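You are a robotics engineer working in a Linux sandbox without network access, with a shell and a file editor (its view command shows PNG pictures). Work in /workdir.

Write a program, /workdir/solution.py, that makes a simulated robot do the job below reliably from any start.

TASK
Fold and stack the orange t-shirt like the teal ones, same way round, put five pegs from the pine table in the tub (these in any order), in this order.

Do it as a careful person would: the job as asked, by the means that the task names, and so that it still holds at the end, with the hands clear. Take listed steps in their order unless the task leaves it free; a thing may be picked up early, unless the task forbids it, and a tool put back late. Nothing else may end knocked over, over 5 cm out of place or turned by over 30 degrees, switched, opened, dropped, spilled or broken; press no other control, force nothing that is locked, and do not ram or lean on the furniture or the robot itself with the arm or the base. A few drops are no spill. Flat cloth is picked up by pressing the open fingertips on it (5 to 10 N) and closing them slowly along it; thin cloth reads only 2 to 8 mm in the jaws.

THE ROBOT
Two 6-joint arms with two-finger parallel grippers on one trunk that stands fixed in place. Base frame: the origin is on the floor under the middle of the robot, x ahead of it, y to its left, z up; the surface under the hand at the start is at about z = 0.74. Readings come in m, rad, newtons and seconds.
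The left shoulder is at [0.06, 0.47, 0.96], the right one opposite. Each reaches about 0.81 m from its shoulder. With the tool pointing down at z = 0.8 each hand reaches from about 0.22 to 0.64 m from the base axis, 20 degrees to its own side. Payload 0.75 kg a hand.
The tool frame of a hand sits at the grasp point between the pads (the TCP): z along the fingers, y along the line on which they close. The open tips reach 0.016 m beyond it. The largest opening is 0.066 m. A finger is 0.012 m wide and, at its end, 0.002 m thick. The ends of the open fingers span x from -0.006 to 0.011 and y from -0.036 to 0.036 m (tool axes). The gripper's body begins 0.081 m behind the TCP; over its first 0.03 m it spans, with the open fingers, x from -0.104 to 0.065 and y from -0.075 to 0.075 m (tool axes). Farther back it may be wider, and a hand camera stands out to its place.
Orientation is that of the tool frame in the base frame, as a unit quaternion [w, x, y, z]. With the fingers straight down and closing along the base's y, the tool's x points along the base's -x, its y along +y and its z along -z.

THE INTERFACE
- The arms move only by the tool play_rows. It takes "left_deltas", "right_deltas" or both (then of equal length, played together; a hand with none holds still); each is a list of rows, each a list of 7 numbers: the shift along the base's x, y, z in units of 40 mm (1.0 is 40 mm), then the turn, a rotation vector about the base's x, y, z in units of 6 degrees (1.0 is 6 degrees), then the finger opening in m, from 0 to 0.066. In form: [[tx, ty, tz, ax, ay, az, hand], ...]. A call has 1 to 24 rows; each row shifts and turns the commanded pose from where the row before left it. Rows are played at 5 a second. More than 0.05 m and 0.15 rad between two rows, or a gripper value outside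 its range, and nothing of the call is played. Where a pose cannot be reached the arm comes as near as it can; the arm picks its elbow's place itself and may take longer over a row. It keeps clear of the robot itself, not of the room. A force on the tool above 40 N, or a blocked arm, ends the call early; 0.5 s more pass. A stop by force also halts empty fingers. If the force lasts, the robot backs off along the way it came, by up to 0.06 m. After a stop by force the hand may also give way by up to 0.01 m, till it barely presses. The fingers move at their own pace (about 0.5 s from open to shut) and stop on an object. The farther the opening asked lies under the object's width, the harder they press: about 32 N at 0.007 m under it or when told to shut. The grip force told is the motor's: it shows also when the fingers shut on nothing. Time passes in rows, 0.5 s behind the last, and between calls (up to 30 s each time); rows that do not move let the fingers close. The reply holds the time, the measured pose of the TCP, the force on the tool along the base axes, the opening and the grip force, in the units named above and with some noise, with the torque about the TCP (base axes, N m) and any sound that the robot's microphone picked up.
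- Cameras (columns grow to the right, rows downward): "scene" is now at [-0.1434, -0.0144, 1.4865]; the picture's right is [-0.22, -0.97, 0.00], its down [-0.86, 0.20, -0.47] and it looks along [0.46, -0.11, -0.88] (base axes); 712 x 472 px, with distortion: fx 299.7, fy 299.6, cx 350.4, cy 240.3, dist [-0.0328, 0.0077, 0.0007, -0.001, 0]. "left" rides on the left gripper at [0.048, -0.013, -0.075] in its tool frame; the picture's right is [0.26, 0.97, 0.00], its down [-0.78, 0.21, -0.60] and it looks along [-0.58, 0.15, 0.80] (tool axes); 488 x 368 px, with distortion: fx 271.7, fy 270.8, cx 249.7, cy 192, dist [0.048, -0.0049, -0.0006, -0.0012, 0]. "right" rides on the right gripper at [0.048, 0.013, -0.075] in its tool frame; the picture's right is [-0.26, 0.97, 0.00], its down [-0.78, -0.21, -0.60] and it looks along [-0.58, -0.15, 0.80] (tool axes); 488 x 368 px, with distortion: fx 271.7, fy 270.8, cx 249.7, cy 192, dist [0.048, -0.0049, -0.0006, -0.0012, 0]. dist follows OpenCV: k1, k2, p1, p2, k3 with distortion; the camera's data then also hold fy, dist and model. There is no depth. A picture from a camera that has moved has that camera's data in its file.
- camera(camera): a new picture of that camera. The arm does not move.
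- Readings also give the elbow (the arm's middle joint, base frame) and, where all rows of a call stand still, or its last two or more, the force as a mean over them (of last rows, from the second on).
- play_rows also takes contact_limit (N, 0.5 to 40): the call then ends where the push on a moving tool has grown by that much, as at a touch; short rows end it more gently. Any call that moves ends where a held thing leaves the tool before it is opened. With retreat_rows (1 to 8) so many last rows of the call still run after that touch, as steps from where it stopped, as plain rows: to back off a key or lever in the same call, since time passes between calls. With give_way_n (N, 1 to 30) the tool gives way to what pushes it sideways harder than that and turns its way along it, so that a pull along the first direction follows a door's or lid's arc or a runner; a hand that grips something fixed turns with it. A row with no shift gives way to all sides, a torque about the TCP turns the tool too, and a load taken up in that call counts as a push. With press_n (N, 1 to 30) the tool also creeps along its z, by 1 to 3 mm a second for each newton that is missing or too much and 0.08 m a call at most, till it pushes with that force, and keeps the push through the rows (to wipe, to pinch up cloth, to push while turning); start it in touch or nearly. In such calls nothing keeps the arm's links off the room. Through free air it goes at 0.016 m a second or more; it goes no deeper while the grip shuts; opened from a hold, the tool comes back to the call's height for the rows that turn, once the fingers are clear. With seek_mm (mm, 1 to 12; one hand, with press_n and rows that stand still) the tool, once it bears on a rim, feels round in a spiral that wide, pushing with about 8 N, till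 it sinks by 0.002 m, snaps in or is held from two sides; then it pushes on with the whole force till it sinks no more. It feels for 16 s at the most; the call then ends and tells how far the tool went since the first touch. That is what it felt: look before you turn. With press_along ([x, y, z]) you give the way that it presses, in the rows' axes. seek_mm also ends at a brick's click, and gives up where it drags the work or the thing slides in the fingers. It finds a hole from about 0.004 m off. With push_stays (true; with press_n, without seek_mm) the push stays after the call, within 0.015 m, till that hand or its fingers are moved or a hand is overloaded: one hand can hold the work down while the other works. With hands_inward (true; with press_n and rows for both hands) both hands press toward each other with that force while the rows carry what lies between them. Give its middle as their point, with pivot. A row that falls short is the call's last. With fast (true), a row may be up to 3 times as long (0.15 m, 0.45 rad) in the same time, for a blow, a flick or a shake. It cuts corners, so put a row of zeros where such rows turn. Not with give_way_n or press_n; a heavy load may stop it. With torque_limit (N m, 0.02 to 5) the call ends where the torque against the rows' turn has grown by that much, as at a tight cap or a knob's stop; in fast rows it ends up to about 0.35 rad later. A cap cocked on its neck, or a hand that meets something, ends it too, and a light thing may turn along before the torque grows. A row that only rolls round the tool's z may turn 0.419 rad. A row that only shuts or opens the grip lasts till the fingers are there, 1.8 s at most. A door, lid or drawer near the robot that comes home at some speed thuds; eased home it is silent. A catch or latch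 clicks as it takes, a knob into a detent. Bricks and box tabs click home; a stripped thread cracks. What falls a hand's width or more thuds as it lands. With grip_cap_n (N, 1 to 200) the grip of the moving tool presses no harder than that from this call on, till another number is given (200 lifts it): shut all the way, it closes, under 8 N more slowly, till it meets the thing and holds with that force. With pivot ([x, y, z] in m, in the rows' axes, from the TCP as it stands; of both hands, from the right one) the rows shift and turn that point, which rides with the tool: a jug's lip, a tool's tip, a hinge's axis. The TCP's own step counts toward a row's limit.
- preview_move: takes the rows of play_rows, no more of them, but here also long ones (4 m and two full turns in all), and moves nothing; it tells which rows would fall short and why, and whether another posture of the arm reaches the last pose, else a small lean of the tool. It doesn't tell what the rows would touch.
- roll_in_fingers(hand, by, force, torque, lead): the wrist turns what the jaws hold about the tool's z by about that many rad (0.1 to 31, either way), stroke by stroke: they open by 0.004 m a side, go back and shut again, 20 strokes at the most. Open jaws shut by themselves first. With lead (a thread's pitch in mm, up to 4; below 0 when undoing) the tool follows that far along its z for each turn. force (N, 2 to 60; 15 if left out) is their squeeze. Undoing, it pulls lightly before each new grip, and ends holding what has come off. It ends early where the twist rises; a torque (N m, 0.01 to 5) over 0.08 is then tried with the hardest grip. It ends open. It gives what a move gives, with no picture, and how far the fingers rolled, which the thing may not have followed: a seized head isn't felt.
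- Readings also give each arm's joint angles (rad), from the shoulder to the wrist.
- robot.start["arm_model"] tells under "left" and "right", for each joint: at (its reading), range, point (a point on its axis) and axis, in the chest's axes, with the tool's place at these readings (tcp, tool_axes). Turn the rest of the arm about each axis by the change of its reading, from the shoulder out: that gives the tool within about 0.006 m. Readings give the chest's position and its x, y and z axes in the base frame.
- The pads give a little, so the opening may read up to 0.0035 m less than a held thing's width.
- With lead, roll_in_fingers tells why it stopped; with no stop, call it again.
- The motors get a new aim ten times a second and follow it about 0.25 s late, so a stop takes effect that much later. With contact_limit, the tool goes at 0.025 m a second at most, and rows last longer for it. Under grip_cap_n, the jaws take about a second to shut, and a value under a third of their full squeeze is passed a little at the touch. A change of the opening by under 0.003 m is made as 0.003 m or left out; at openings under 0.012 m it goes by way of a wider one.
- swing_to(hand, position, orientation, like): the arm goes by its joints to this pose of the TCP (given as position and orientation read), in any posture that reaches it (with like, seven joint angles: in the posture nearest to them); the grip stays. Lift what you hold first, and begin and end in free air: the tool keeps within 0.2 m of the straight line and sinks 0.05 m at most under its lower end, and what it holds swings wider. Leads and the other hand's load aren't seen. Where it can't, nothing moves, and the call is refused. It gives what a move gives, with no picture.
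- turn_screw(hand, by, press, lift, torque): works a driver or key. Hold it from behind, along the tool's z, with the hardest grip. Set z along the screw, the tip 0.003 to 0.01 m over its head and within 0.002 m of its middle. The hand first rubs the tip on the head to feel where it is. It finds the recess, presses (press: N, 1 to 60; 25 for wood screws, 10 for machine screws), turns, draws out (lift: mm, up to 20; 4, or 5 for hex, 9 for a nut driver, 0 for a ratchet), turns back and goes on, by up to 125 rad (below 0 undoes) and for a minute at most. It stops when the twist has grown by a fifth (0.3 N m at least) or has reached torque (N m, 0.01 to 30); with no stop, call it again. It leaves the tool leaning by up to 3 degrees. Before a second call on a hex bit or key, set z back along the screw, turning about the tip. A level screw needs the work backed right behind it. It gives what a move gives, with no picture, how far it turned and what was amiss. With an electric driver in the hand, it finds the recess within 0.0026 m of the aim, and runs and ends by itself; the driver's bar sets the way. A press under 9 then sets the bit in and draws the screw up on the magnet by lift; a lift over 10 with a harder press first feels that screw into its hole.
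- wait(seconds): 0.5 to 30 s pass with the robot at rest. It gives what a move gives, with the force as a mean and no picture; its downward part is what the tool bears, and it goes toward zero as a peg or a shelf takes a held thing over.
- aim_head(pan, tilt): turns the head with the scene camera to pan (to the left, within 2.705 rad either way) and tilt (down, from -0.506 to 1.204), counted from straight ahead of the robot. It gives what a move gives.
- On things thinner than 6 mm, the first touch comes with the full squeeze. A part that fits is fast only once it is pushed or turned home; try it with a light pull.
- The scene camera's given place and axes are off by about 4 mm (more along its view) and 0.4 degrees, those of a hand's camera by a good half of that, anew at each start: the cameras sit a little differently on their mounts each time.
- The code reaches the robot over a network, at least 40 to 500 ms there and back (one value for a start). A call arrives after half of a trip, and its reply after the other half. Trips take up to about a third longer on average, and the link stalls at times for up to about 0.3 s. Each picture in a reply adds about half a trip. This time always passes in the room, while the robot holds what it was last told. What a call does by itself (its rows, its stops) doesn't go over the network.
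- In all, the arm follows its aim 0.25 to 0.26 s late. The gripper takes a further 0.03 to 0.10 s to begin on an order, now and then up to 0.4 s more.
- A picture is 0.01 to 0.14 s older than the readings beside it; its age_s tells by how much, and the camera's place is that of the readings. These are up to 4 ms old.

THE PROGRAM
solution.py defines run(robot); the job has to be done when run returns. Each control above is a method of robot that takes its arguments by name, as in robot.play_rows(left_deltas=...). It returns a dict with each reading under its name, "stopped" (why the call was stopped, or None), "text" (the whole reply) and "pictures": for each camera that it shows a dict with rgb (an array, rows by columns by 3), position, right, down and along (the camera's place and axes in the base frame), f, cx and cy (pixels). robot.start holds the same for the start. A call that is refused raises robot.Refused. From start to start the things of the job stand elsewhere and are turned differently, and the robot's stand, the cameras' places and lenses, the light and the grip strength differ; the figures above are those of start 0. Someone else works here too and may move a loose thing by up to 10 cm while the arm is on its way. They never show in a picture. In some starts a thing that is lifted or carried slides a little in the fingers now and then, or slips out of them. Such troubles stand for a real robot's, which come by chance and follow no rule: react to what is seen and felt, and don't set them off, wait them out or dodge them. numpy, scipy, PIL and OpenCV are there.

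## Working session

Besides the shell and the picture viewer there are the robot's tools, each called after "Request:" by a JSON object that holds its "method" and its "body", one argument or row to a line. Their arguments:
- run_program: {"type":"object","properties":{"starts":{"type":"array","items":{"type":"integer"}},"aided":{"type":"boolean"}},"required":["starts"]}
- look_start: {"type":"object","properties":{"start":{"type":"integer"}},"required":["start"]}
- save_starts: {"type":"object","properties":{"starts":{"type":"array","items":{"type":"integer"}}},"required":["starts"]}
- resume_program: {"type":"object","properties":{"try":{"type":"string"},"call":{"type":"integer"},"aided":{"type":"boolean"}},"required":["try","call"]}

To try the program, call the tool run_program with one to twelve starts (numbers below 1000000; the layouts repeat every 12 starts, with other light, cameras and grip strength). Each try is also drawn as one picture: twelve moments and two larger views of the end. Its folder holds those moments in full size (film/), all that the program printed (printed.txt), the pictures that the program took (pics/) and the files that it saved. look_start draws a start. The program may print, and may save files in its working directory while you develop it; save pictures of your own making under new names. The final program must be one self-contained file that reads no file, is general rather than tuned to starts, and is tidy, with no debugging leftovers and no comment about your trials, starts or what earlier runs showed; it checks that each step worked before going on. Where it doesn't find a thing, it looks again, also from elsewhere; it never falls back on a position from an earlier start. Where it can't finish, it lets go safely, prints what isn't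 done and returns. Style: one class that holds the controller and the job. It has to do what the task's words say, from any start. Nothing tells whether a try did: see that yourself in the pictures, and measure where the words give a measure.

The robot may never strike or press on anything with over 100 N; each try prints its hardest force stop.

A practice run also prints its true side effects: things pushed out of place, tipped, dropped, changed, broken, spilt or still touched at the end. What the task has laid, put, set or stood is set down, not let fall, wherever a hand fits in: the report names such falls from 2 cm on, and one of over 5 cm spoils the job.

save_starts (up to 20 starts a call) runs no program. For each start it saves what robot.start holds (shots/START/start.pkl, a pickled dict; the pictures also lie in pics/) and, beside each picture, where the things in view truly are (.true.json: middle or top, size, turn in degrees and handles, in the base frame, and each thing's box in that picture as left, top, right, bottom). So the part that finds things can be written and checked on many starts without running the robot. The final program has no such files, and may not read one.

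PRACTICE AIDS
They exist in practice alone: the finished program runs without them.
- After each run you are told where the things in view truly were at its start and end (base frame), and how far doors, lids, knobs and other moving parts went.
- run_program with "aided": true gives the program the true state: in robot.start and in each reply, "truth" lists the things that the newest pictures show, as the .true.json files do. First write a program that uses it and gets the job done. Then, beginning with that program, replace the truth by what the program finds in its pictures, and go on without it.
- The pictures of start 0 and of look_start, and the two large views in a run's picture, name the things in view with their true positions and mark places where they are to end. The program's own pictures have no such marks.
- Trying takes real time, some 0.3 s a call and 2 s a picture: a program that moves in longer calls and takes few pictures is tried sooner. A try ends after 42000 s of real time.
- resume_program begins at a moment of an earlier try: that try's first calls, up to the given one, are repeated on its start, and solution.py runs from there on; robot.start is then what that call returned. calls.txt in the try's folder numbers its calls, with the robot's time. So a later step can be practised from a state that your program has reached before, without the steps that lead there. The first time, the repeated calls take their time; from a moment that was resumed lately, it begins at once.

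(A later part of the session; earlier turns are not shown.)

```bash
cd /workdir && cat src/a_base.py
```

```text
"""Fold the orange t-shirt, stack it on the teal pile, then put five pegs in the tub.

Points and directions on the table are complex numbers (x + iy in the base frame) and heights
count from the table top. A frame is (origin, direction); on the shirt the real axis runs from the
hem to the collar. A hand's pose is (fingertip position, rotation, opening).
"""
import re

import cv2
import numpy as np
from scipy.spatial.transform import Rotation

TABLE = 0.74
HANDS = ('left', 'right')
SIDE = {'left': 1, 'right': -1}
SHOULDER = {'left': 0.06 + 0.47j, 'right': 0.06 - 0.47j}
SHOULDER_Z, UPPER_ARM, FOREARM, WRIST_TO_TIP, TCP_TO_TIP = 0.96, 0.3059, 0.2999, 0.2157, 0.016
OPEN, FINGER_WEDGE = 0.066, 0.37
# How far friction keeps the wrist, the elbow, the shoulder and the waist behind their commands (rad).
PLAY = np.array([0.01, 0.017, 0.017, 0.007])
# Where to look from: the head's pan and tilt, and places for the hands' cameras.
GAZES = ((-0.2, 0.92), (-0.55, 1.0), (0.25, 0.9))
LOOKOUTS = {'left': (0.3 + 0.15j, 0.3 + 0.4j, 0.6 + 0.3j), 'right': (0.42 - 0.2j, 0.42 - 0.55j)}
DOWN = Rotation.from_matrix(np.diag([-1.0, 1.0, -1.0]))

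# The left half of the flat shirt's outline, from the middle of the hem to the middle of the neck.
HEM, ARMPIT, CUFF_LOW, CUFF_HIGH = 0.1665j, 0.268 + 0.1665j, 0.253 + 0.203j, 0.347 + 0.257j
SEAM, NECK_SIDE, NECK = 0.41 + 0.142j, 0.452 + 0.055j, 0.435 + 0j
FLAT = np.array([0, HEM, ARMPIT, CUFF_LOW, CUFF_HIGH, SEAM, NECK_SIDE, NECK])
# The folded shirt: half its width, its length, its far corner, and the height of the pile.
HALF_WIDTH, LENGTH, CORNER, PILE_TOP = 0.0945, 0.229, 0.433, 0.042
CREASE, MIDDLE = NECK_SIDE.real - LENGTH, NECK_SIDE.real - LENGTH / 2
# The left half of the outline with that side folded in, and with the hem folded up too.
STRIP = np.array([0, 1j * HALF_WIDTH, CORNER + 1j * HALF_WIDTH, NECK_SIDE, NECK])
PACKET = STRIP + [CREASE, CREASE, 0, 0, 0]
# After so many centimetres of its way to the pile the folded shirt has turned over.
FLIPPED = 35
PEG_LENGTH, PEG_WIDTH, PEG_HEIGHT = 0.072, 0.022, 0.016
TUB_SIDE, TUB_HEIGHT = 0.11, 0.045
TUB = TUB_SIDE / 2 * np.array([-1 + 1j, 1 + 1j, 1 - 1j, -1 - 1j, -1 + 1j])


def unit(z):
    return z / np.abs(z)


def dot(a, b):
    return (a * np.conj(b)).real


def mirror(z, side):
    return np.real(z) + 1j * side * np.imag(z)


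def place(frame, z):
    return frame[0] + frame[1] * z


def local(frame, z):
    return (z - frame[0]) / frame[1]


def xyz(z, height):
    return np.stack(np.broadcast_arrays(np.real(z), np.imag(z), TABLE + np.asarray(height)), -1)


def flat(point):
    return point[..., 0] + 1j * point[..., 1]


def tool(facing, lean=0j):
    """Fingers down and closing across `facing`, then tilted by |lean| rad to point along `lean`."""
    return (Rotation.from_rotvec([np.imag(lean), -np.real(lean), 0])
            * Rotation.from_euler('z', np.angle(facing)) * DOWN)


def posture(rotation):
    """The facing and the lean from which `tool` makes this rotation."""
    fingers = rotation.apply([0, 0, 1])
    lean = flat(fingers) / np.sinc(np.arccos(min(1, -fingers[2])) / np.pi)
    return -flat((DOWN * tool(1, lean).inv() * rotation).apply([1, 0, 0])), lean


def joints(hand, tip, rotation):
    """Angles, places and axes of the wrist, the elbow, the shoulder and the waist for a pose."""
    shoulder, fingers = xyz(SHOULDER[hand], SHOULDER_Z - TABLE), rotation.apply([0, 0, 1])
    wrist = tip - WRIST_TO_TIP * fingers
    span, out = np.linalg.norm(wrist - shoulder), unit(flat(wrist - shoulder))
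    bend = np.arccos(min(1, (UPPER_ARM ** 2 + span ** 2 - FOREARM ** 2) / (2 * UPPER_ARM * span)))
    pitch = np.arccos((wrist - shoulder)[2] / span) - bend
    elbow = shoulder + UPPER_ARM * np.array([out.real * np.sin(pitch), out.imag * np.sin(pitch), np.cos(pitch)])
    hinge, level = np.cross(wrist - elbow, fingers), [-out.imag, out.real, 0]
    angles = [np.arctan2(np.linalg.norm(hinge), (wrist - elbow) @ fingers), 2 * bend, pitch, np.angle(out)]
    axes = [hinge / (np.linalg.norm(hinge) + 1e-3), level, level, [0, 0, 1]]
    return np.array(angles), [wrist, elbow, shoulder, shoulder], np.array(axes)


def between(hand, a, b, f):
    """The pose at a share of the way between two others; the wrist never turns through its stop."""
    yaws, leans = [], []
    for tip, rotation, _ in (a, b):
        (facing, lean), outward = posture(rotation), flat(tip) - SHOULDER[hand]
        yaws.append(np.angle(outward) + np.angle(facing / outward))
        leans.append(lean)
    return a[0] + f * (b[0] - a[0]), tool(np.exp(1j * np.dot(yaws, [1 - f, f])), np.dot(leans, [1 - f, f])), b[2]


def withdrawn(pose, rise):
    """The pose drawn back along the fingers till it is so much higher."""
    fingers = pose[1].apply([0, 0, 1])
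    return pose[0] + rise * fingers / fingers[2], pose[1], pose[2]


def border(corners, step=0.012):
    """Points along a line of corners, with the normals to its left."""
    points, normals = [], []
    for a, b in zip(corners[:-1], corners[1:]):
        n = max(1, int(abs(b - a) / step))
        points += [a + (b - a) * (k + 0.5) / n for k in range(n)]
        normals += [1j * unit(b - a)] * n
    return np.array(points), np.array(normals)


def both_sides(left, right=None):
    """The whole outline from its left half and its right half (given as on the left)."""
    return np.r_[left, np.conj(left if right is None else right)[-2::-1]]


def half(corners, side):
    """A piece of the left outline, or the same piece of the right one."""
    return mirror(np.array(corners), side)[::side]


def packet_slack(points, normals):
    """A folded shirt may be wider and longer than it should."""
    return [np.abs(normals.imag) > 0.99, np.abs(normals.imag) < 0.99]


class Job:
    def __init__(self, robot):
        self.robot = robot
        self.state = robot.start
        self.command = {hand: (*self.measured(hand), OPEN) for hand in HANDS}
        self.sent = dict(self.command)
        self.lead = {hand: np.zeros(4) for hand in HANDS}
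        self.wood, self.gaze, self.adrift = {}, None, set()
        for camera, picture in robot.start['pictures'].items():
            self.develop(camera, picture)

    # ------------------------------------------------------------------ arms

    def measured(self, hand):
        w, x, y, z = self.state[hand + '_orientation']
        rotation = Rotation.from_quat([x, y, z, w])
        return self.state[hand + '_position'] + rotation.apply([0, 0, TCP_TO_TIP]), rotation

    def lag(self, hand):
        """How far the soft arm has stayed behind its command."""
        return self.command[hand][0] - self.measured(hand)[0]

    def opening(self, hand):
        return self.state[hand + '_opening']

    def shifted(self, hand, by=0j, up=0.0, opening=None):
        tip, rotation, now = self.command[hand]
        return tip + [np.real(by), np.imag(by), up], rotation, now if opening is None else opening

    @staticmethod
    def reaches(hand, tip, rotation):
        wrist, elbow, shoulder, _ = joints(hand, tip, rotation)[0]
        return wrist < 2.12 and elbow > 0.62 and shoulder < 1.38

    def lean_for(self, hand, point, heights, lean=0j, along=None):
        """`lean`, with as much added outward (or along a given line) as the arm needs to get there."""
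        outward = unit(point - SHOULDER[hand])
        way = outward if along is None else along * np.sign(dot(along, outward))
        for _ in range(90):
            rotation = tool(1, lean)
            if all(self.reaches(hand, xyz(point, h), rotation) for h in heights):
                break
            lean = lean + 0.02 * way
            lean *= min(1, 0.85 / max(abs(lean), 1e-6))
        return lean

    def aim(self, hand, point, height, facing, opening, lean=0j):
        lean = self.lean_for(hand, point, (height, height - 0.012), lean)
        return xyz(point, height), tool(facing, lean), opening

    def steps(self, paths, step):
        """Cuts the hands' ways through their poses into rows that they take together.

        A row holds for each hand the pose wanted, the pose to send and the joints' lead: each joint
        is sent ahead, the way it moves, by as much as its friction will hold it back.
        """
        def advance(hand, state, pose):
            angles, pivots, axes = joints(hand, *pose[:2])
            lead = np.clip(state[2] + 3 * (angles - joints(hand, *state[0][:2])[0]), -PLAY, PLAY)
            tip, rotation, opening = pose
            for pivot, turn in zip(pivots, Rotation.from_rotvec(axes * lead[:, None])):
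                tip, rotation = pivot + turn.apply(tip - pivot), turn * rotation
            return pose, (tip, rotation, opening), lead

        def short_enough(a, b):
            return (np.linalg.norm(b[0][0] - a[0][0]) <= step + 1e-6 and np.linalg.norm(b[1][0] - a[1][0]) < 0.047
                    and (b[1][1] * a[1][1].inv()).magnitude() < 0.148)

        rows = [{hand: (self.command[hand], self.sent[hand], self.lead[hand]) for hand in paths}]
        for poses in zip(*paths.values()):
            first, done, stride = rows[-1], 0.0, 1.0
            while done < 1:
                f = min(1.0, done + stride)
                row = {hand: advance(hand, rows[-1][hand], between(hand, first[hand][0], pose, f))
                       for hand, pose in zip(paths, poses)}
                if stride < 1e-3 or all(short_enough(rows[-1][hand], row[hand]) for hand in paths):
                    rows.append(row)
                    done, stride = f, stride * 1.4
                else:
                    stride *= 0.8
        return rows[1:]

    def deltas(self, paths):
        arguments = {}
        for hand, path in paths.items():
            poses = [self.sent[hand], *path]
            tcp = [tip - rotation.apply([0, 0, TCP_TO_TIP]) for tip, rotation, _ in poses]
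            arguments[hand + '_deltas'] = [
                np.r_[(tcp[k + 1] - tcp[k]) / 0.04, (pose[1] * poses[k][1].inv()).as_rotvec() / np.radians(6),
                      pose[2]].tolist() for k, pose in enumerate(path)]
        return arguments

    def move(self, paths, step=0.04, **options):
        """Takes the hands through their poses together. False if they didn't get to the end."""
        rows, misses = self.steps(paths, step), 0
        while rows and misses < 4:
            self.state = self.robot.play_rows(**self.deltas({h: [row[h][1] for row in rows[:24]] for h in paths}), **options)
            short = re.findall(r'(left|right) hand out of reach\D*(\d+)(?:.*?short by ([\d.]+) m)?', self.state['text'])
            played = min(24, len(rows), *(int(row) for _, row, _ in short))
            for hand in paths:
                self.command[hand], self.sent[hand], self.lead[hand] = rows[played - 1][hand]
                if self.state['stopped']:
                    tip, rotation = self.measured(hand)
                    self.start_anew(hand, tip + [0, 0, 0.008], rotation)
            if self.state['stopped']:
                return False
            for hand, _, gap in short:
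                tip, rotation, _ = self.sent[hand]
                back = self.measured(hand)[0] - tip
                self.start_anew(hand, tip + back * min(1, float(gap or 1) / np.linalg.norm(back)), rotation)
            rows, misses = rows[played:], misses + bool(short)
            if short:
                rows = self.steps({hand: [row[hand][0] for row in rows] for hand in paths}, step)
        return not rows

    def start_anew(self, hand, tip, rotation):
        """Takes this for the arm's command after a move that was cut short; `park` makes it exact again."""
        self.command[hand] = self.sent[hand] = (tip, rotation, self.command[hand][2])
        self.lead[hand] = np.zeros(4)
        self.adrift.add(hand)

    def go(self, hand, *poses, step=0.04, **options):
        return self.move({hand: poses}, step, **options)

    def lifted(self, hand, height):
        """The hand's pose raised to this height, drawn in a little if the arm is stretched."""
        tip, rotation, opening = self.command[hand]
        point = flat(tip)
        while not self.reaches(hand, xyz(point, height), rotation) and abs(point - SHOULDER[hand]) > 0.3:
            point -= 0.005 * unit(point - SHOULDER[hand])
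        return xyz(point, max(height, tip[2] - TABLE)), rotation, opening

    def park(self, *hands):
        """Takes the hands out of the scene camera's way."""
        rests = {hand: self.aim(hand, 0.26 + 0.48j * SIDE[hand], 0.28, 1, OPEN) for hand in hands}
        if not any(self.move({hand: [self.lifted(hand, 0.14), rest] for hand, rest in rests.items()
                              if not np.allclose(rest[0], self.command[hand][0])}, step) for step in (0.045, 0.02, 0.01, 0.01)):
            raise RuntimeError('an arm is blocked')
        for hand in self.adrift & set(hands):
            tip, rotation, _ = rests[hand]
            self.state = self.robot.swing_to(hand=hand, position=(tip - rotation.apply([0, 0, TCP_TO_TIP])).tolist(),
                                             orientation=np.roll(rotation.as_quat(), 1).tolist(),
                                             like=list(self.state[hand + '_joint angles']))
            self.start_anew(hand, *(self.measured(hand) if self.state['stopped'] else (tip, rotation)))
            self.adrift.remove(hand)

    def watch(self, hand, point, height, distance, facing=1):
        """A hand camera's picture of a place, from as nearly above as the arm can get."""
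        side = SIDE[hand]
        for tilt in np.arange(0, 1.2, 0.04):
            rotation = tool(facing, facing * (-0.47 - 0.11j * side) + tilt * unit(point - SHOULDER[hand]))
            camera = xyz(point, height) - distance * rotation.apply([-0.45, 0.11 * side, 0.886])
            tip = camera - rotation.apply([0.048, -0.013 * side, -0.091])
            if self.reaches(hand, tip, rotation):
                break
        self.go(hand, self.lifted(hand, 0.14), (tip, rotation, OPEN), step=0.045)
        return self.photo(hand)

    @staticmethod
    def stiffness(hand, point):
        return 1400 * (0.47 / np.clip(abs(point - SHOULDER[hand]), 0.24, 0.6)) ** 1.5

    def press(self, targets, force):
        """Sets the fingertips down from just above: targets gives each hand's point and height."""
        self.move({hand: [(xyz(point, height + 0.002 - force / self.stiffness(hand, point)) + self.lag(hand) * [0.35, 0.35, 1],
                           *self.command[hand][1:])] for hand, (point, height) in targets.items()}, 0.012)
        for _ in range(4):
            missing = {hand: force + 5 - self.state[hand + '_contact_force'][2] for hand in targets}
            deeper = {hand: min(need / self.stiffness(hand, targets[hand][0]), 0.006)
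                      for hand, need in missing.items() if need > 3}
            if not deeper:
                break
            self.move({hand: [self.shifted(hand, up=-depth)] for hand, depth in deeper.items()})

    # ------------------------------------------------------------------ cameras

    def develop(self, camera, picture):
        """Adds 'tone': redness, blueness and brightness of each pixel against the bare table."""
        rgb = cv2.GaussianBlur(picture['rgb'].astype(np.float32), (0, 0), 0.6 if camera == 'scene' else 1.0) + 4
        red, blue, light = np.log(rgb[..., 0] / rgb[..., 1]), np.log(rgb[..., 2] / rgb[..., 1]), rgb.mean(-1)
        wood = (blue < -0.14) & (red > -0.05) & (red < 0.32) & (light > 0.4 * np.percentile(light, 90))
        if wood.mean() > 0.05:
            self.wood[camera] = [np.median(channel[wood]) for channel in (red, blue, light)]
        red0, blue0, light0 = self.wood.get(camera, (0.14, -0.29, np.percentile(light, 80)))
        return dict(picture, camera=camera, tone=np.dstack([red - red0, blue - blue0, light / light0]).astype(np.float32))

    def photo(self, camera):
        return self.develop(camera, self.robot.camera(camera=camera)['pictures'][camera])

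    @staticmethod
    def sample(view, points, height):
        """The tones that the picture shows at a 2-D array of table points; black where it has none."""
        ray = xyz(points, height) - view['position']
        depth = np.maximum(ray @ view['along'], 1e-3)
        x, y = ray @ view['right'] / depth, ray @ view['down'] / depth
        k1, k2, p1, p2, k3 = view['dist']
        r = np.minimum(x * x + y * y, 3)
        gain = 1 + r * (k1 + r * (k2 + r * k3))
        column = view['f'] * (x * gain + 2 * p1 * x * y + p2 * (r + 2 * x * x)) + view['cx']
        row = view['fy'] * (y * gain + p1 * (r + 2 * y * y) + 2 * p2 * x * y) + view['cy']
        tone = cv2.remap(view['tone'], column.astype(np.float32), row.astype(np.float32), cv2.INTER_LINEAR,
                         borderValue=(-0.15, 0.3, 0))
        return tone[..., 0], tone[..., 1], tone[..., 2]

    def colour(self, view, name, points, height):
        """How much each point has of that colour (1 is all of it), and whether anything hides it."""
        red, blue, light = self.sample(view, points, height)
        amount = {'orange': red / 0.4,
                  'teal': np.minimum(-red / 0.66, (0.95 - blue) / 0.4),
                  'blue': np.minimum(blue - 0.25, -2.5 * red) / 0.6,
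                  'white': np.minimum(np.minimum(blue / 0.27, (0.6 - blue) / 0.27), light / 1.1)}[name]
        hidden = (light < 0.12) | (light < 0.6) & (blue > 0.16) & (red > -0.35)
        return amount, hidden | (name == 'white') & (blue > 0.6)

    def edges(self, view, name, points, normals, height, reach):
        """How far along each normal the colour ends; NaN where no clear edge is seen."""
        pitch, clear = (0.001, 7) if view['camera'] == 'scene' else (0.0005, 8)
        t = np.arange(-reach - clear * pitch, reach + clear * pitch, pitch)
        amount, hidden = self.colour(view, name, points[:, None] + t * normals[:, None], np.reshape(height, (-1, 1)))
        found = np.full(len(points), np.nan)
        for i, (a, unseen) in enumerate(zip(amount, hidden)):
            drops = np.nonzero((a[clear:-clear - 1] >= 0.5) & (a[clear + 1:-clear] < 0.5))[0] + clear
            for k in sorted(drops, key=lambda j: abs(t[j])):
                if (a[k - clear:k - 3] > 0.6).all() and (a[k + 4:k + clear + 1] < 0.45).all() and not unseen[k + clear]:
                    found[i] = t[k] + pitch * (a[k] - 0.5) / (a[k] - a[k + 1])
                    break
        return found

    @staticmethod
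    def skyline(view, points, normals, low, high):
        """The height at which the camera sees an edge: its foot if it faces the camera, else its top."""
        toward = dot(normals, flat(np.array(view['position'])) - points) / (view['position'][2] - TABLE)
        return np.interp(toward, [-0.15, 0.15], [high, low])

    @staticmethod
    def solve(design, gaps, damping):
        weights = np.ones(len(gaps))
        for _ in range(8):
            x = np.linalg.solve((design.T * weights) @ design + np.diag(damping), (design.T * weights) @ gaps)
            weights = 1 / (1 + ((design @ x - gaps) / 0.003) ** 2)
        return x

    def fit(self, view, name, frame, corners, heights, slack=lambda points, normals: []):
        """Fits an outline to the picture. `slack` gives ways in which it may swell along its normals.

        Returns the frame, how far it swelled in each way, and the share of the outline that matched.
        """
        points, normals = border(corners)
        swell = np.reshape(slack(points, normals), (-1, len(points))).T.astype(float)
        sizes, match = np.zeros(swell.shape[1]), 0.0
        for reach in (0.045, 0.03, 0.02, 0.012, 0.012):
            p, n = place(frame, points + normals * (swell @ sizes)), frame[1] * normals
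            gaps = self.edges(view, name, p, n, self.skyline(view, p, n, *heights), reach)
            seen, centre = ~np.isnan(gaps), p.mean()
            if seen.sum() < 8:
                return frame, sizes, 0.0
            design = np.c_[n.real, n.imag, dot(1j * (p - centre), n), swell][seen]
            x = self.solve(design, gaps[seen], [0.05, 0.05, 5e-4] + [0.05] * len(sizes))
            turn = np.exp(1j * x[2])
            frame = (centre + x[0] + 1j * x[1] + (frame[0] - centre) * turn, frame[1] * turn)
            sizes, match = sizes + x[3:], (np.abs(design @ x - gaps[seen]) < 0.007).sum() / len(points)
        return frame, sizes, match

    def offset(self, view, name, points, normals, heights, reach=0.03):
        """How far these points of an edge lie from where they are expected, and the normals of those seen."""
        offset = 0j
        if not len(points):
            return offset, normals
        for span in (reach, reach / 2, 0.01):
            gaps = self.edges(view, name, points + offset, normals, self.skyline(view, points, normals, *heights), span)
            seen = ~np.isnan(gaps)
            offset += complex(*self.solve(np.c_[normals.real, normals.imag][seen], gaps[seen], [0.2, 0.2]))
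        return offset, normals[seen]

    def peek(self, hand, name, corners, heights):
        """How far a piece of outline near the fingers lies from where it is expected, or None."""
        offset, seen = self.offset(self.photo(hand), name, *border(corners, 0.005), heights)
        return offset if len(seen) >= 5 else None

    @staticmethod
    def grid(centre, half_x, half_y, pitch):
        """Table points as an image: rows run along x, columns along y."""
        return centre + np.arange(-half_x, half_x, pitch)[:, None] + 1j * np.arange(-half_y, half_y, pitch)

    def mask(self, view, name, points, height):
        """1 where the points have that colour, -1 where they have another, 0 where they are hidden."""
        amount, hidden = self.colour(view, name, points, height)
        return np.where(hidden, 0, np.where(amount > 0.5, 1, -1)).astype(np.float32)

    @staticmethod
    def search(mask, points, corners, turns, rim=0):
        """The frame that lays an outline best on the mask, and how well (1 at best).

        Colour within `rim` pixels around the outline counts against it.
        """
        pitch = (points[1, 0] - points[0, 0]).real
        centre = complex(corners.real.max() + corners.real.min(), 0) / 2
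        size = int(np.abs(corners - centre).max() / pitch) + rim + 2
        inside, outside = np.pad(mask, size), np.pad(np.maximum(mask, 0), size)
        best = (-np.inf, None)
        for direction in np.exp(1j * np.asarray(turns)):
            shape = (corners - centre) * direction / pitch + size * (1 + 1j)
            template = np.zeros((2 * size + 1,) * 2, np.float32)
            cv2.fillPoly(template, [np.round(np.c_[shape.imag, shape.real] * 16).astype(np.int32)], 1, shift=4)
            scores = cv2.matchTemplate(inside, template, cv2.TM_CCORR)
            if rim:
                ring = cv2.dilate(template, np.ones((2 * rim + 1,) * 2)) - template
                scores -= cv2.matchTemplate(outside, ring, cv2.TM_CCORR)
            _, score, _, (column, row) = cv2.minMaxLoc(scores / template.sum())
            if score > best[0]:
                best = (score, (points[row, column] - centre * direction, direction))
        return best[1], best[0]

    def survey(self, gaze=GAZES[0]):
        """A picture of the table with both hands out of the way."""
        self.park(*HANDS)
        if gaze != self.gaze:
            self.state, self.gaze = self.robot.aim_head(pan=gaze[0], tilt=gaze[1]), gaze
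        return self.photo('scene')

    def locate(self, what, hand, finder, *details):
        """Looks from one place after another till the finder sees its thing. Gives the picture too."""
        for place_to_look in GAZES + LOOKOUTS[hand]:
            view = self.survey(place_to_look) if place_to_look in GAZES else self.watch(hand, place_to_look, 0, 0.45)
            found = finder(view, *details)
            if found:
                return view, found
        raise RuntimeError(f'{what} could not be found')
```

```bash
cd /workdir && cat src/b_shirt.py
```

```text
    # ------------------------------------------------------------------ cloth handling

    def pinch(self, grips, force):
        """Presses open fingers on the cloth and shuts them. Returns where each hand found its place.

        A grip holds: point, height, facing, lean, width, anchor (the way to the finger that stays put,
        or 0) and outline with its heights (a piece of the cloth's edge to aim by). Without that edge
        in view, or with no cloth in the jaws, the hands come away again and the result is None.
        """
        def above(grip, rise, offset=0j):
            return xyz(grip['point'] + offset, grip['height'] + rise), tool(grip['facing'], grip['lean']), grip['width']

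        low = {hand: grip['heights'][1] - grip['height'] + 0.024 for hand, grip in grips.items()}
        if not self.move({hand: [self.aim(hand, g['point'], 0.15, g['facing'], g['width'], g['lean']),
                                 above(g, low[hand] + 0.04), above(g, low[hand])] for hand, g in grips.items()}):
            return None
        offsets = {hand: self.peek(hand, 'orange', g['outline'], g['heights']) for hand, g in grips.items()}
        if None in offsets.values():
            return None
        if max(map(abs, offsets.values())) > 0.004:
            self.move({hand: [above(g, low[hand] + 0.012, offsets[hand]), above(g, low[hand] - 0.004, offsets[hand])]
                       for hand, g in grips.items()})
        self.press({hand: (g['point'] + offsets[hand], g['height']) for hand, g in grips.items()}, force)
        paths = {}
        for hand, grip in grips.items():
            tip, rotation, width = self.command[hand]
            across = rotation.apply([0, width / 2, 0])
            across = np.r_[across[:2] * np.sign(dot(flat(across), grip['anchor'])), -abs(across[2])]
            paths[hand] = [(tip + f * across, rotation, width * (1 - f) * (width * (1 - f) > 0.0124))
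                           for f in (0.16, 0.32, 0.48, 0.64, 0.8, 0.92, 1, 1)]
        self.move(paths)
        for _ in range(2):
            self.move({hand: [self.shifted(hand, opening=width) for width in (self.opening(hand) + 0.0032, 0, 0)]
                       for hand in grips if self.state[hand + '_gripper_force'] < 16})
        self.move({hand: [self.shifted(hand, up=0.004 - self.lag(hand)[2])] * 2 for hand in grips})
        if self.holds_cloth(*grips):
            return offsets
        self.let_go(*grips)
        return None

    def holds_cloth(self, *hands):
        return min(map(self.opening, hands)) > 0.0008

    def let_go(self, *hands, opening=0.03):
        """Opens the fingers and draws them back along their length."""
        self.move({hand: [self.shifted(hand, opening=opening)] for hand in hands})
        paths = {}
        for hand in hands:
            tip, rotation, _ = self.command[hand]
            paths[hand] = [(tip - rotation.apply([0, 0, 0.06]), rotation, opening)]
        self.move(paths, 0.025)

    def slide(self, hand, start, goal, facing, width, height, force):
        """Drags something over the table with the fingertips."""
        lean = self.lean_for(hand, max(start, goal, key=lambda z: abs(z - SHOULDER[hand])), (height - 0.02, 0.06))
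        self.go(hand, self.aim(hand, start, 0.12, facing, width, lean),
                *[(xyz(start, height + rise), tool(facing, lean), width) for rise in (0.07, 0.035)])
        self.press({hand: (start, height)}, force)
        self.go(hand, self.shifted(hand, goal - flat(self.command[hand][0])), step=0.015)
        self.go(hand, self.lifted(hand, 0.07))

    # ------------------------------------------------------------------ finding the shirts

    def find(self, view, name, corners, heights, slack, near=None):
        """The frame and the swelling of an outline, sought on the whole table or near a frame; or None."""
        if near is None:
            turns, points = np.arange(-48, 49, 6), self.grid(0.52 - 0.15j, 0.36, 0.7, 0.006)
        else:
            middle = place(near, (corners.real.min() + corners.real.max()) / 2)
            turns, points = np.degrees(np.angle(near[1])) + np.arange(-28, 29, 4), self.grid(middle, 0.3, 0.3, 0.006)
        frame, cover = self.search(self.mask(view, name, points, np.mean(heights)), points, corners, np.radians(turns))
        frame, sizes, match = self.fit(view, name, frame, corners, heights, slack)
        self.note(f'find {cover:.2f} {match:.2f}')
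        return (frame, sizes) if cover > 0.4 and match > 0.25 else None

    def find_shirt(self, view, folded):
        """The shirt, of which the sides in `folded` are folded in."""
        def slack(points, normals):
            fold = np.any([normals.imag * side > 0.99 for side in (0, *folded)], axis=0)
            return [fold, fold * (1 - points.real / CORNER), (normals.real < -0.99) & (len(folded) == 2)]

        halves = [STRIP if side in folded else FLAT for side in (1, -1)]
        return self.find(view, 'orange', both_sides(*halves), (0.003, 0.008 if folded else 0.004), slack)

    def find_packet(self, view, near, base=0.0):
        return self.find(view, 'orange', both_sides(PACKET), (base + 0.008, base + 0.02), packet_slack, near)

    def find_pile(self, view, near=None):
        return self.find(view, 'teal', both_sides(PACKET), (0.008, 0.034), packet_slack, near)

    def see_shirt(self, folded):
        view, (frame, sizes) = self.locate('the orange shirt', 'right', self.find_shirt, folded)
        return view, frame, sizes

    # ------------------------------------------------------------------ folding the sides

    def bring_shirt(self, folded, best_place):
        """Slides the shirt by its two ends till it lies where `best_place` wants it, and tells how it lies."""
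        for attempt in range(4):
            view, frame, sizes = self.see_shirt(folded)
            goal = best_place(frame)
            ends = ((0.1, 0.38, 0.002), (0.36, 0.08, 0.008))[::-1 if local(frame, goal[0]).real > 0.005 else 1]
            self.note('goal', frame, goal)
            if attempt == 3 or all(abs(place(goal, at) - place(frame, at)) < 0.016 for at, _, _ in ends):
                return view, frame, sizes
            for at, pivot, height in ends:
                start, target = place(frame, at), place(goal, at)
                if abs(target - start) > 0.01:
                    self.slide('right', start, target, frame[1] * 1j, 0.02, height, 7)
                    direction = unit((target - place(frame, pivot)) / (at - pivot))
                    frame = (target - direction * at, direction)

    def edge_grip(self, frame, side, edge, inward, outline):
        """A grip just inside an edge of one side; the edge is given as if on the left."""
        V = self.V
        inward = frame[1] * mirror(inward, side)
        point, facing = place(frame, mirror(edge, side)) + inward * (V['w'] / 2 + V['in']), inward * 1j * side
        return dict(point=point, height=0.002, facing=facing, width=V['w'], anchor=inward, heights=(0.003, 0.003),
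                    lean=self.lean_for('right', point, (-0.015, 0.06), along=facing), outline=place(frame, half(outline, side)))

    def cuff_grip(self, frame, side):
        return self.edge_grip(frame, side, (CUFF_LOW + CUFF_HIGH) / 2, 0.5 - 0.866j, [0.2 + HEM, ARMPIT, CUFF_LOW, CUFF_HIGH])

    def stray_grip(self, view, frame, side):
        """A grip on cloth that still lies well outside the fold of that side, or None."""
        points = self.grid(0.23 + 1j * (HALF_WIDTH + 0.1), 0.23, 0.1, 0.004)
        outside = 0.004 * (self.mask(view, 'orange', place(frame, mirror(points, side)), 0.01) > 0).sum(axis=1)
        k = 6 + np.argmax(np.convolve(outside, np.ones(13), 'valid'))
        edge = points[k - 6:k + 7:3, 0] + 1j * outside[k - 6:k + 7:3]
        self.note(f'stray {side} u={edge[2].real:.2f} {outside[k - 3:k + 4].mean():.3f}')
        return self.edge_grip(frame, side, edge[2], -1j, edge) if outside[k - 3:k + 4].mean() > 0.032 else None

    def lay_over(self, frame, side, grip, force):
        """Pinches an edge and lays it across that side's fold. False if it got no hold."""
        V = self.V
        offsets = self.pinch({'right': grip}, force)
        if offsets is None:
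            return False
        held = local(frame, grip['point'] + grip['anchor'] * grip['width'] / 2)
        goal = place(frame, np.conj(held) + 2j * side * V['line'][side > 0] + V['du']) + offsets['right']
        start, over = flat(self.command['right'][0]), -1j * side * frame[1]
        top, end = V['H'][side > 0] * min(1, 0.4 + abs(goal - start) / 0.3), V['end'][side > 0]
        turn = np.angle(frame[1] ** 2 / grip['facing'] ** 2)
        if not self.go('right', (xyz(start, 0.018), self.command['right'][1], 0)) or not self.holds_cloth('right'):
            self.let_go('right')
            return False
        path = []
        for f in (0.05, 0.12, 0.2, 0.3, 0.42, 0.55, 0.7, 0.85, 1):
            point = start + (goal - start) * f + frame[1] * V['bow'][side > 0] * np.sin(np.pi * f)
            height = np.interp(f, [0, 0.12, 0.3, 0.55, 1], [0.018, 0.8 * top, top, top, end])
            path.append(self.aim('right', point, height, grip['facing'] * np.exp(1j * turn * f), 0,
                                 grip['lean'] * (1 - f) - over * V['lean'] * f))
        if not self.go('right', *path, step=0.047):
            self.let_go('right')
            return True
        self.note('laid', frame)
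        self.go('right', self.shifted('right', up=0.5 * np.clip(self.lag('right')[2], -0.012, 0.012), opening=V['ro']))
        sweep = V['sweep'] * over * np.exp(1j * side * V['sdir'])
        facing, height = grip['facing'] * np.exp(1j * turn), self.command['right'][0][2] - TABLE
        self.go('right', self.aim('right', goal + sweep, height + 0.002, facing, V['ro'], -over * V['lean']), step=0.02)
        self.go('right', *[self.aim('right', goal + sweep + over * on, height + rise, facing, width, -over * V['lean'])
                           for on, rise, width in ((0.008, 0.012, 0.03), (0.016, 0.024, 0.05), (0.02, 0.07, 0.05))], step=0.025)
        return True

    def fold_side(self, side, folded):
        """Folds one more side in, and then whatever is left lying outside its fold."""
        def cuff_in_reach(frame):
            for _ in range(40):
                if abs(self.cuff_grip(frame, side)['point'] - SHOULDER['right']) > 0.685:
                    frame = (frame[0] - (0.005 if frame[0].real > 0.255 else 0.005j), frame[1])
            return frame

        _, frame, _ = self.bring_shirt(folded, cuff_in_reach)
        grip = self.cuff_grip(frame, side)
        for attempt in range(4):
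            if self.lay_over(frame, side, grip, 9 + attempt):
                folded = folded | {side}
            view, frame, _ = self.see_shirt(folded)
            self.note('side', frame)
            grip = self.stray_grip(view, frame, side) if side in folded else self.cuff_grip(frame, side)
            if grip is None:
                return
        raise RuntimeError('a side of the shirt would not stay folded in')

    # ------------------------------------------------------------------ folding the hem up

    def hem_place(self, frame):
        """The nearest frame at which the left hand reaches both the hem and the place where it is laid."""
        direction = np.exp(1j * np.clip(np.angle(frame[1]), 0, 0.16))
        origin = place(frame, 0.36) - 0.36 * direction
        origin += direction * max(0, self.V['x0'] - place((origin, direction), 0.09j).real)
        for _ in range(60):
            laid = origin + direction * ((self.V['collar'] - origin.real) / direction.real - 0.045 + 0.07j)
            if abs(origin + direction * (0.03 + 0.07j) - SHOULDER['left']) < 0.645 and abs(laid - SHOULDER['left']) < 0.675:
                break
            origin += 0.005j
        return origin, direction

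    def hem_grip(self, frame, sizes, hand, inset):
        V, side, (wide, taper, longer) = self.V, SIDE[hand], sizes
        inward, corner = -1j * side * frame[1], -np.clip(longer, -0.02, 0.01) + 1j * (HALF_WIDTH + wide + taper)
        point = place(frame, mirror(corner + inset, side)) + inward * (V['hL'] - V['hw'] / 2)
        lean = self.lean_for(hand, point, (-0.01, 0.07), 0.44 * inward, along=inward)
        return dict(point=point, height=0.002 + V['hw'] / 2 * np.sin(abs(lean)), facing=frame[1], width=V['hw'], anchor=0j, lean=lean,
                    heights=(0.005, 0.01), outline=place(frame, half([corner.real + 0.02j, corner, corner + 0.07], side)))

    def fold_hem(self):
        """Both hands take the hem, draw the shirt nearer by it and lay it on the shoulders."""
        V = self.V
        for attempt in range(4):
            view, frame, sizes = self.bring_shirt({1, -1}, self.hem_place)
            self.note('strip', frame)
            grips = {hand: self.hem_grip(frame, sizes, hand, V['hu'] + 0.005 * attempt * (1 - 1j)) for hand in HANDS}
            offsets = self.pinch(grips, 9 + attempt)
            if offsets is not None:
                if self.move({hand: [self.shifted(hand, 0.01 * frame[1], 0.03)] for hand in HANDS}, 0.02) and self.holds_cloth(*HANDS):
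                    break
                self.let_go(*HANDS)
        else:
            raise RuntimeError('the hem could not be gripped')
        held = {hand: 1j * local(frame, grip['point']).imag + offsets[hand] / frame[1] for hand, grip in grips.items()}

        def carry(*stops):
            """A stop holds the place along the shirt, the height and how far the fingers point inward."""
            return self.move({hand: [(tip + np.clip(self.lag(hand), -0.02, 0.02) * V['comp'], rotation, 0) for tip, rotation, _ in (
                self.aim(hand, place(frame, u + held[hand]), height, frame[1], 0, -1j * SIDE[hand] * frame[1] * lean)
                for u, height, lean in stops)] for hand in HANDS}, 0.03)

        points, normals = border(both_sides(STRIP[1:] + [0.33 + 1j * sizes[0], 1j * sizes[0], 0, 0]), 0.005)
        points, normals = place(frame, points), frame[1] * normals
        points += normals * self.edges(view, 'orange', points, normals, 0.006, 0.025)
        known = ~np.isnan(points)
        back = (V['hx'] - frame[0].real) / frame[1].real
        drawn = frame[1] * min(0, back + V['collar'] - V['hx'] - NECK.real)
        kept = carry((max(back, 0.01), 0.13, 0.55)) and carry((back, V['top'], V['tl']))
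        drift, seen = self.offset(self.photo('scene'), 'orange', points[known] + drawn, normals[known], (0.006, 0.006), 0.04)
        self.note('top', (frame[0] + drawn, frame[1]), drift / frame[1], seen / frame[1])
        frame = (frame[0] + drawn + drift * (len(seen) >= 5) + 1j * V['hv'] * frame[1], frame[1])
        kept = kept and carry((0.215, 0.175, 0.5), (0.295, 0.12, 0.42), (0.35, 0.065, 0.38)) and carry((V['ue'] - 0.005 * attempt, 0.03, 0.38))
        if V['hs']:
            self.move({hand: [self.shifted(hand, opening=0.013)] for hand in HANDS})
            self.move({hand: [self.aim(hand, flat(self.command[hand][0]) + V['hs'] * frame[1], self.command[hand][0][2] - TABLE, frame[1], 0.013, -0.38j * SIDE[hand] * frame[1])] for hand in HANDS}, 0.02)
        self.let_go(*HANDS, opening=0.025)
        if not kept:
            print('The hem slipped before it was laid down.')
        return frame

    # ------------------------------------------------------------------ stacking

    def route(self, start, heading, pile, end):
        """The crease's way, straight on and then round to the right onto the pile from behind.

        The shirt follows the hand like a trailer. Gives the hand's place and the shirt's heading
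        for each centimetre.
        """
        V = self.V
        radius, trail = V['R'], V['trail']
        first = start + heading * (0.01 * FLIPPED - trail - 1j * radius)
        for straight in np.arange(V['straight'], 0.055, -0.01):
            short = np.interp(straight, [0.08, 0.16], [0.095, trail])
            second = end + pile[1] * (short + straight + 1j * radius)
            if abs(second - SHOULDER['right']) + np.hypot(radius, short) < V['reach']:
                break
        across = unit(second - first)
        away = heading * (across / heading) ** np.linspace(0, 1, 20)
        home = across * (-pile[1] / across) ** np.linspace(0, 1, 20)
        points = np.r_[start, first + away * (trail + 1j * radius), second + home * (short + 1j * radius), end]
        gone = np.r_[0, np.cumsum(np.abs(np.diff(points)))]
        even = np.linspace(0, gone[-1], round(100 * gone[-1]) + 1)
        self.note(f'route straight {straight:.2f} across {gone[21]:.2f} total {gone[-1]:.2f}')
        return np.interp(even, gone, points), unit(np.interp(even, gone, np.r_[heading, away, home, -pile[1]]))

    def sight_crease(self, name, frame, sizes, facing, heights):
        """How far from where it is expected the right hand finds a crease, looking down on each end of it."""
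        corner, offsets = CREASE - sizes[1] + 1j * (HALF_WIDTH + sizes[0]), []
        self.go('right', self.lifted('right', 0.12))
        for side in (-1, 1):
            point = place(frame, mirror(corner + 0.012, side))
            self.go('right', *[self.aim('right', point, heights[1] + rise, facing, OPEN) for rise in (0.08, 0.035)], step=0.045)
            offsets.append(self.peek('right', name, place(frame, half([corner - 0.05j, corner, corner + 0.06], side)), heights))
        return np.mean([offset or 0j for offset in offsets])

    def grip_crease(self, frame, sizes, facing, base, attempt):
        """Pinches the middle of the crease and lifts it. Gives how far along `facing` from it the hand is, or None."""
        heights = (base + 0.008, base + 0.025)
        middle = CREASE - sizes[1] + 1j * (self.sight_crease('orange', frame, sizes, facing, heights) / frame[1]).imag
        point = place(frame, middle + 0.01 + 0.004 * attempt)
        grip = dict(point=point, height=base + 0.004, facing=facing, width=0.05, anchor=0j, heights=heights,
                    lean=self.lean_for('right', point, (-0.015, 0.08)), outline=place(frame, middle + np.array([-0.06j, 0.06j])))
        if not self.pinch({'right': grip}, 10 + attempt):
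            return None
        aside = dot(flat(self.measured('right')[0]) - point, facing)
        if self.go('right', self.lifted('right', base + 0.025), step=0.02) and self.holds_cloth('right'):
            return aside
        self.let_go('right')
        return None

    def tow(self, points, headings, start, end):
        """Draws the held crease along a stretch of its way. Gives how far it got.

        At first the fingers lean back, so that the crease's ends come over with its middle. At the
        pile the hand goes high, so that little of the shirt's weight drags on it.
        """
        V, last = self.V, len(points) - 1
        marks = np.r_[0, 4, 10, FLIPPED, FLIPPED + 8, last - np.r_[48, 36, 25, 13, 5, 3, 1, 0]]
        heights = 0.06, 0.085, 0.11, 0.11, V['uh'], V['uh'], 0.11, 0.11, 0.145, 0.145, 0.125, 0.09, 0.065
        for _ in range(3):
            lag = flat(np.clip(self.lag('right'), -0.01, 0.01))
            arrived = self.go('right', *[
                self.aim('right', points[k] + lag, np.interp(k, marks, heights), 1j * headings[k], 0,
                         -headings[k] * np.interp(k, [0, 10, FLIPPED + 8], [0, 0.7, 0]))
                for k in range(start + 1, end + 1) if (end - k) % 3 == 0 or k > last - 6], step=0.047)
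            if arrived:
                return end
            start += np.argmin(np.abs(points[start:end] - flat(self.command['right'][0])))
        return start

    def trailing(self, view, hitch, heading):
        """By what angle the collar end trails to the right of its heading, seen from the hand."""
        angles, radii = np.linspace(-1.1, 1.1, 111), np.arange(0.08, 0.25, 0.003)[:, None]
        cloth = self.mask(view, 'orange', hitch - heading * radii * np.exp(1j * angles), 0.01) > 0
        length = np.median((cloth * radii).max(axis=0)[np.abs(angles) < 0.45])
        band = (cloth & (np.abs(radii - length + 0.0225) < 0.0125)).sum(axis=0)
        self.note(f'trailing {np.degrees(band @ angles / max(1, band.sum())):.1f} length {length:.3f} n {band.sum()}')
        return band @ angles / band.sum() + self.V['a0'] if band.sum() > 200 else None

    def haul(self, way, pile, offset, done):
        """Tows the shirt on from where it is, steering by the camera. Gives the way, the pile and how far it got."""
        (points, headings), swerve, marks = way, np.zeros(len(way[0])), np.arange(len(way[0]))
        last = marks[-1]
        for until, gain in ((FLIPPED, 0), (last - 48, 0), (last - 33, self.V['K'][0]), (last - 24, self.V['K'][1]), (last - 16, 0), (last - 8, 0), (last, 0)):
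            if until <= done:
                continue
            done = self.tow(points + 1j * headings * swerve, headings, done, until)
            if done in (last,) or done < until or not self.holds_cloth('right'):
                break
            view = self.photo('scene')
            self.note('carry')
            now = until == last - 48 and self.find_pile(view, pile)
            if now and abs(place(now[0], MIDDLE) - place(pile, MIDDLE)) > 0.02:
                share = np.clip((marks - done) / 15, 0, 1)
                points = points + share * (place(now[0], local(pile, points)) - points)
                headings, pile = headings * (now[0][1] / pile[1]) ** share, now[0]
            angle = gain and self.trailing(view, flat(self.measured('right')[0]) - offset / 2, headings[done])
            if angle:
                against = np.clip(gain * (self.V['trail'] * angle - swerve[done]), -0.05, 0.05)
                self.note(f'steer {against:.3f}')
                swerve = np.interp(marks, [done, done + 6, last - 16, last - 6], [swerve[done], against, against, 0])
        return (points, headings), pile, done

    def stack(self, frame):
        """Draws the folded shirt by its crease over itself, so that the collar comes up, and onto the pile."""
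        V, done, base = self.V, 0, 0.0
        for attempt in range(4):
            view, (frame, sizes) = self.locate('the folded shirt', 'right', self.find_packet, frame, base)
            if not done:
                pile, pile_sizes = self.find_pile(view) or self.locate('the teal pile', 'right', self.find_pile)[1]
                self.note('packet', frame, pile)
                offset = self.sight_crease('teal', pile, pile_sizes, -1j * pile[1], (0.008, 0.034))
            heading = -frame[1] if done else frame[1]
            aside = self.grip_crease(frame, sizes, 1j * heading, base, attempt)
            if aside is None:
                continue
            if not done:
                end = place(pile, CREASE - sizes[1] - pile_sizes[1] + V['eu'] - 1j * aside) + offset
                self.note(f'aside {aside:.3f} end {local(pile, end):.3f}')
                way = self.route(flat(self.command['right'][0]), heading, pile, end)
                self.go('right', self.shifted('right', up=0.035))
            way, pile, done = self.haul(way, pile, offset, done)
            kept = self.holds_cloth('right')
            self.let_go('right', opening=0.035)
            if kept and done == len(way[0]) - 1:
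                return pile
            done = np.argmin(np.abs(way[0] - flat(self.command['right'][0])))
            if done <= 20:
                done = 0
            else:
                frame = (way[0][done] + CREASE * way[1][done], -way[1][done])
                base = PILE_TOP * (done > len(way[0]) - 100 * LENGTH)
        raise RuntimeError('the folded shirt could not be brought onto the pile')

    def check_stack(self, pile):
        frame, sizes, match = self.fit(self.survey(), 'orange', pile, both_sides(PACKET), (0.05, 0.058), packet_slack)
        error = local(pile, place(frame, MIDDLE)) - MIDDLE
        self.note(f'stacked {error:.3f} {np.round(sizes, 3)} {np.degrees(np.angle(frame[1] / pile[1])):.1f} {match:.2f}')
        self.note('end', pile)
        if match < 0.25 or abs(error) > 0.03:
            raise RuntimeError('the shirt does not lie square on the pile')

    def shirt(self):
        self.fold_side(-1, set())
        self.fold_side(1, {-1})
        self.check_stack(self.stack(self.fold_hem()))
```

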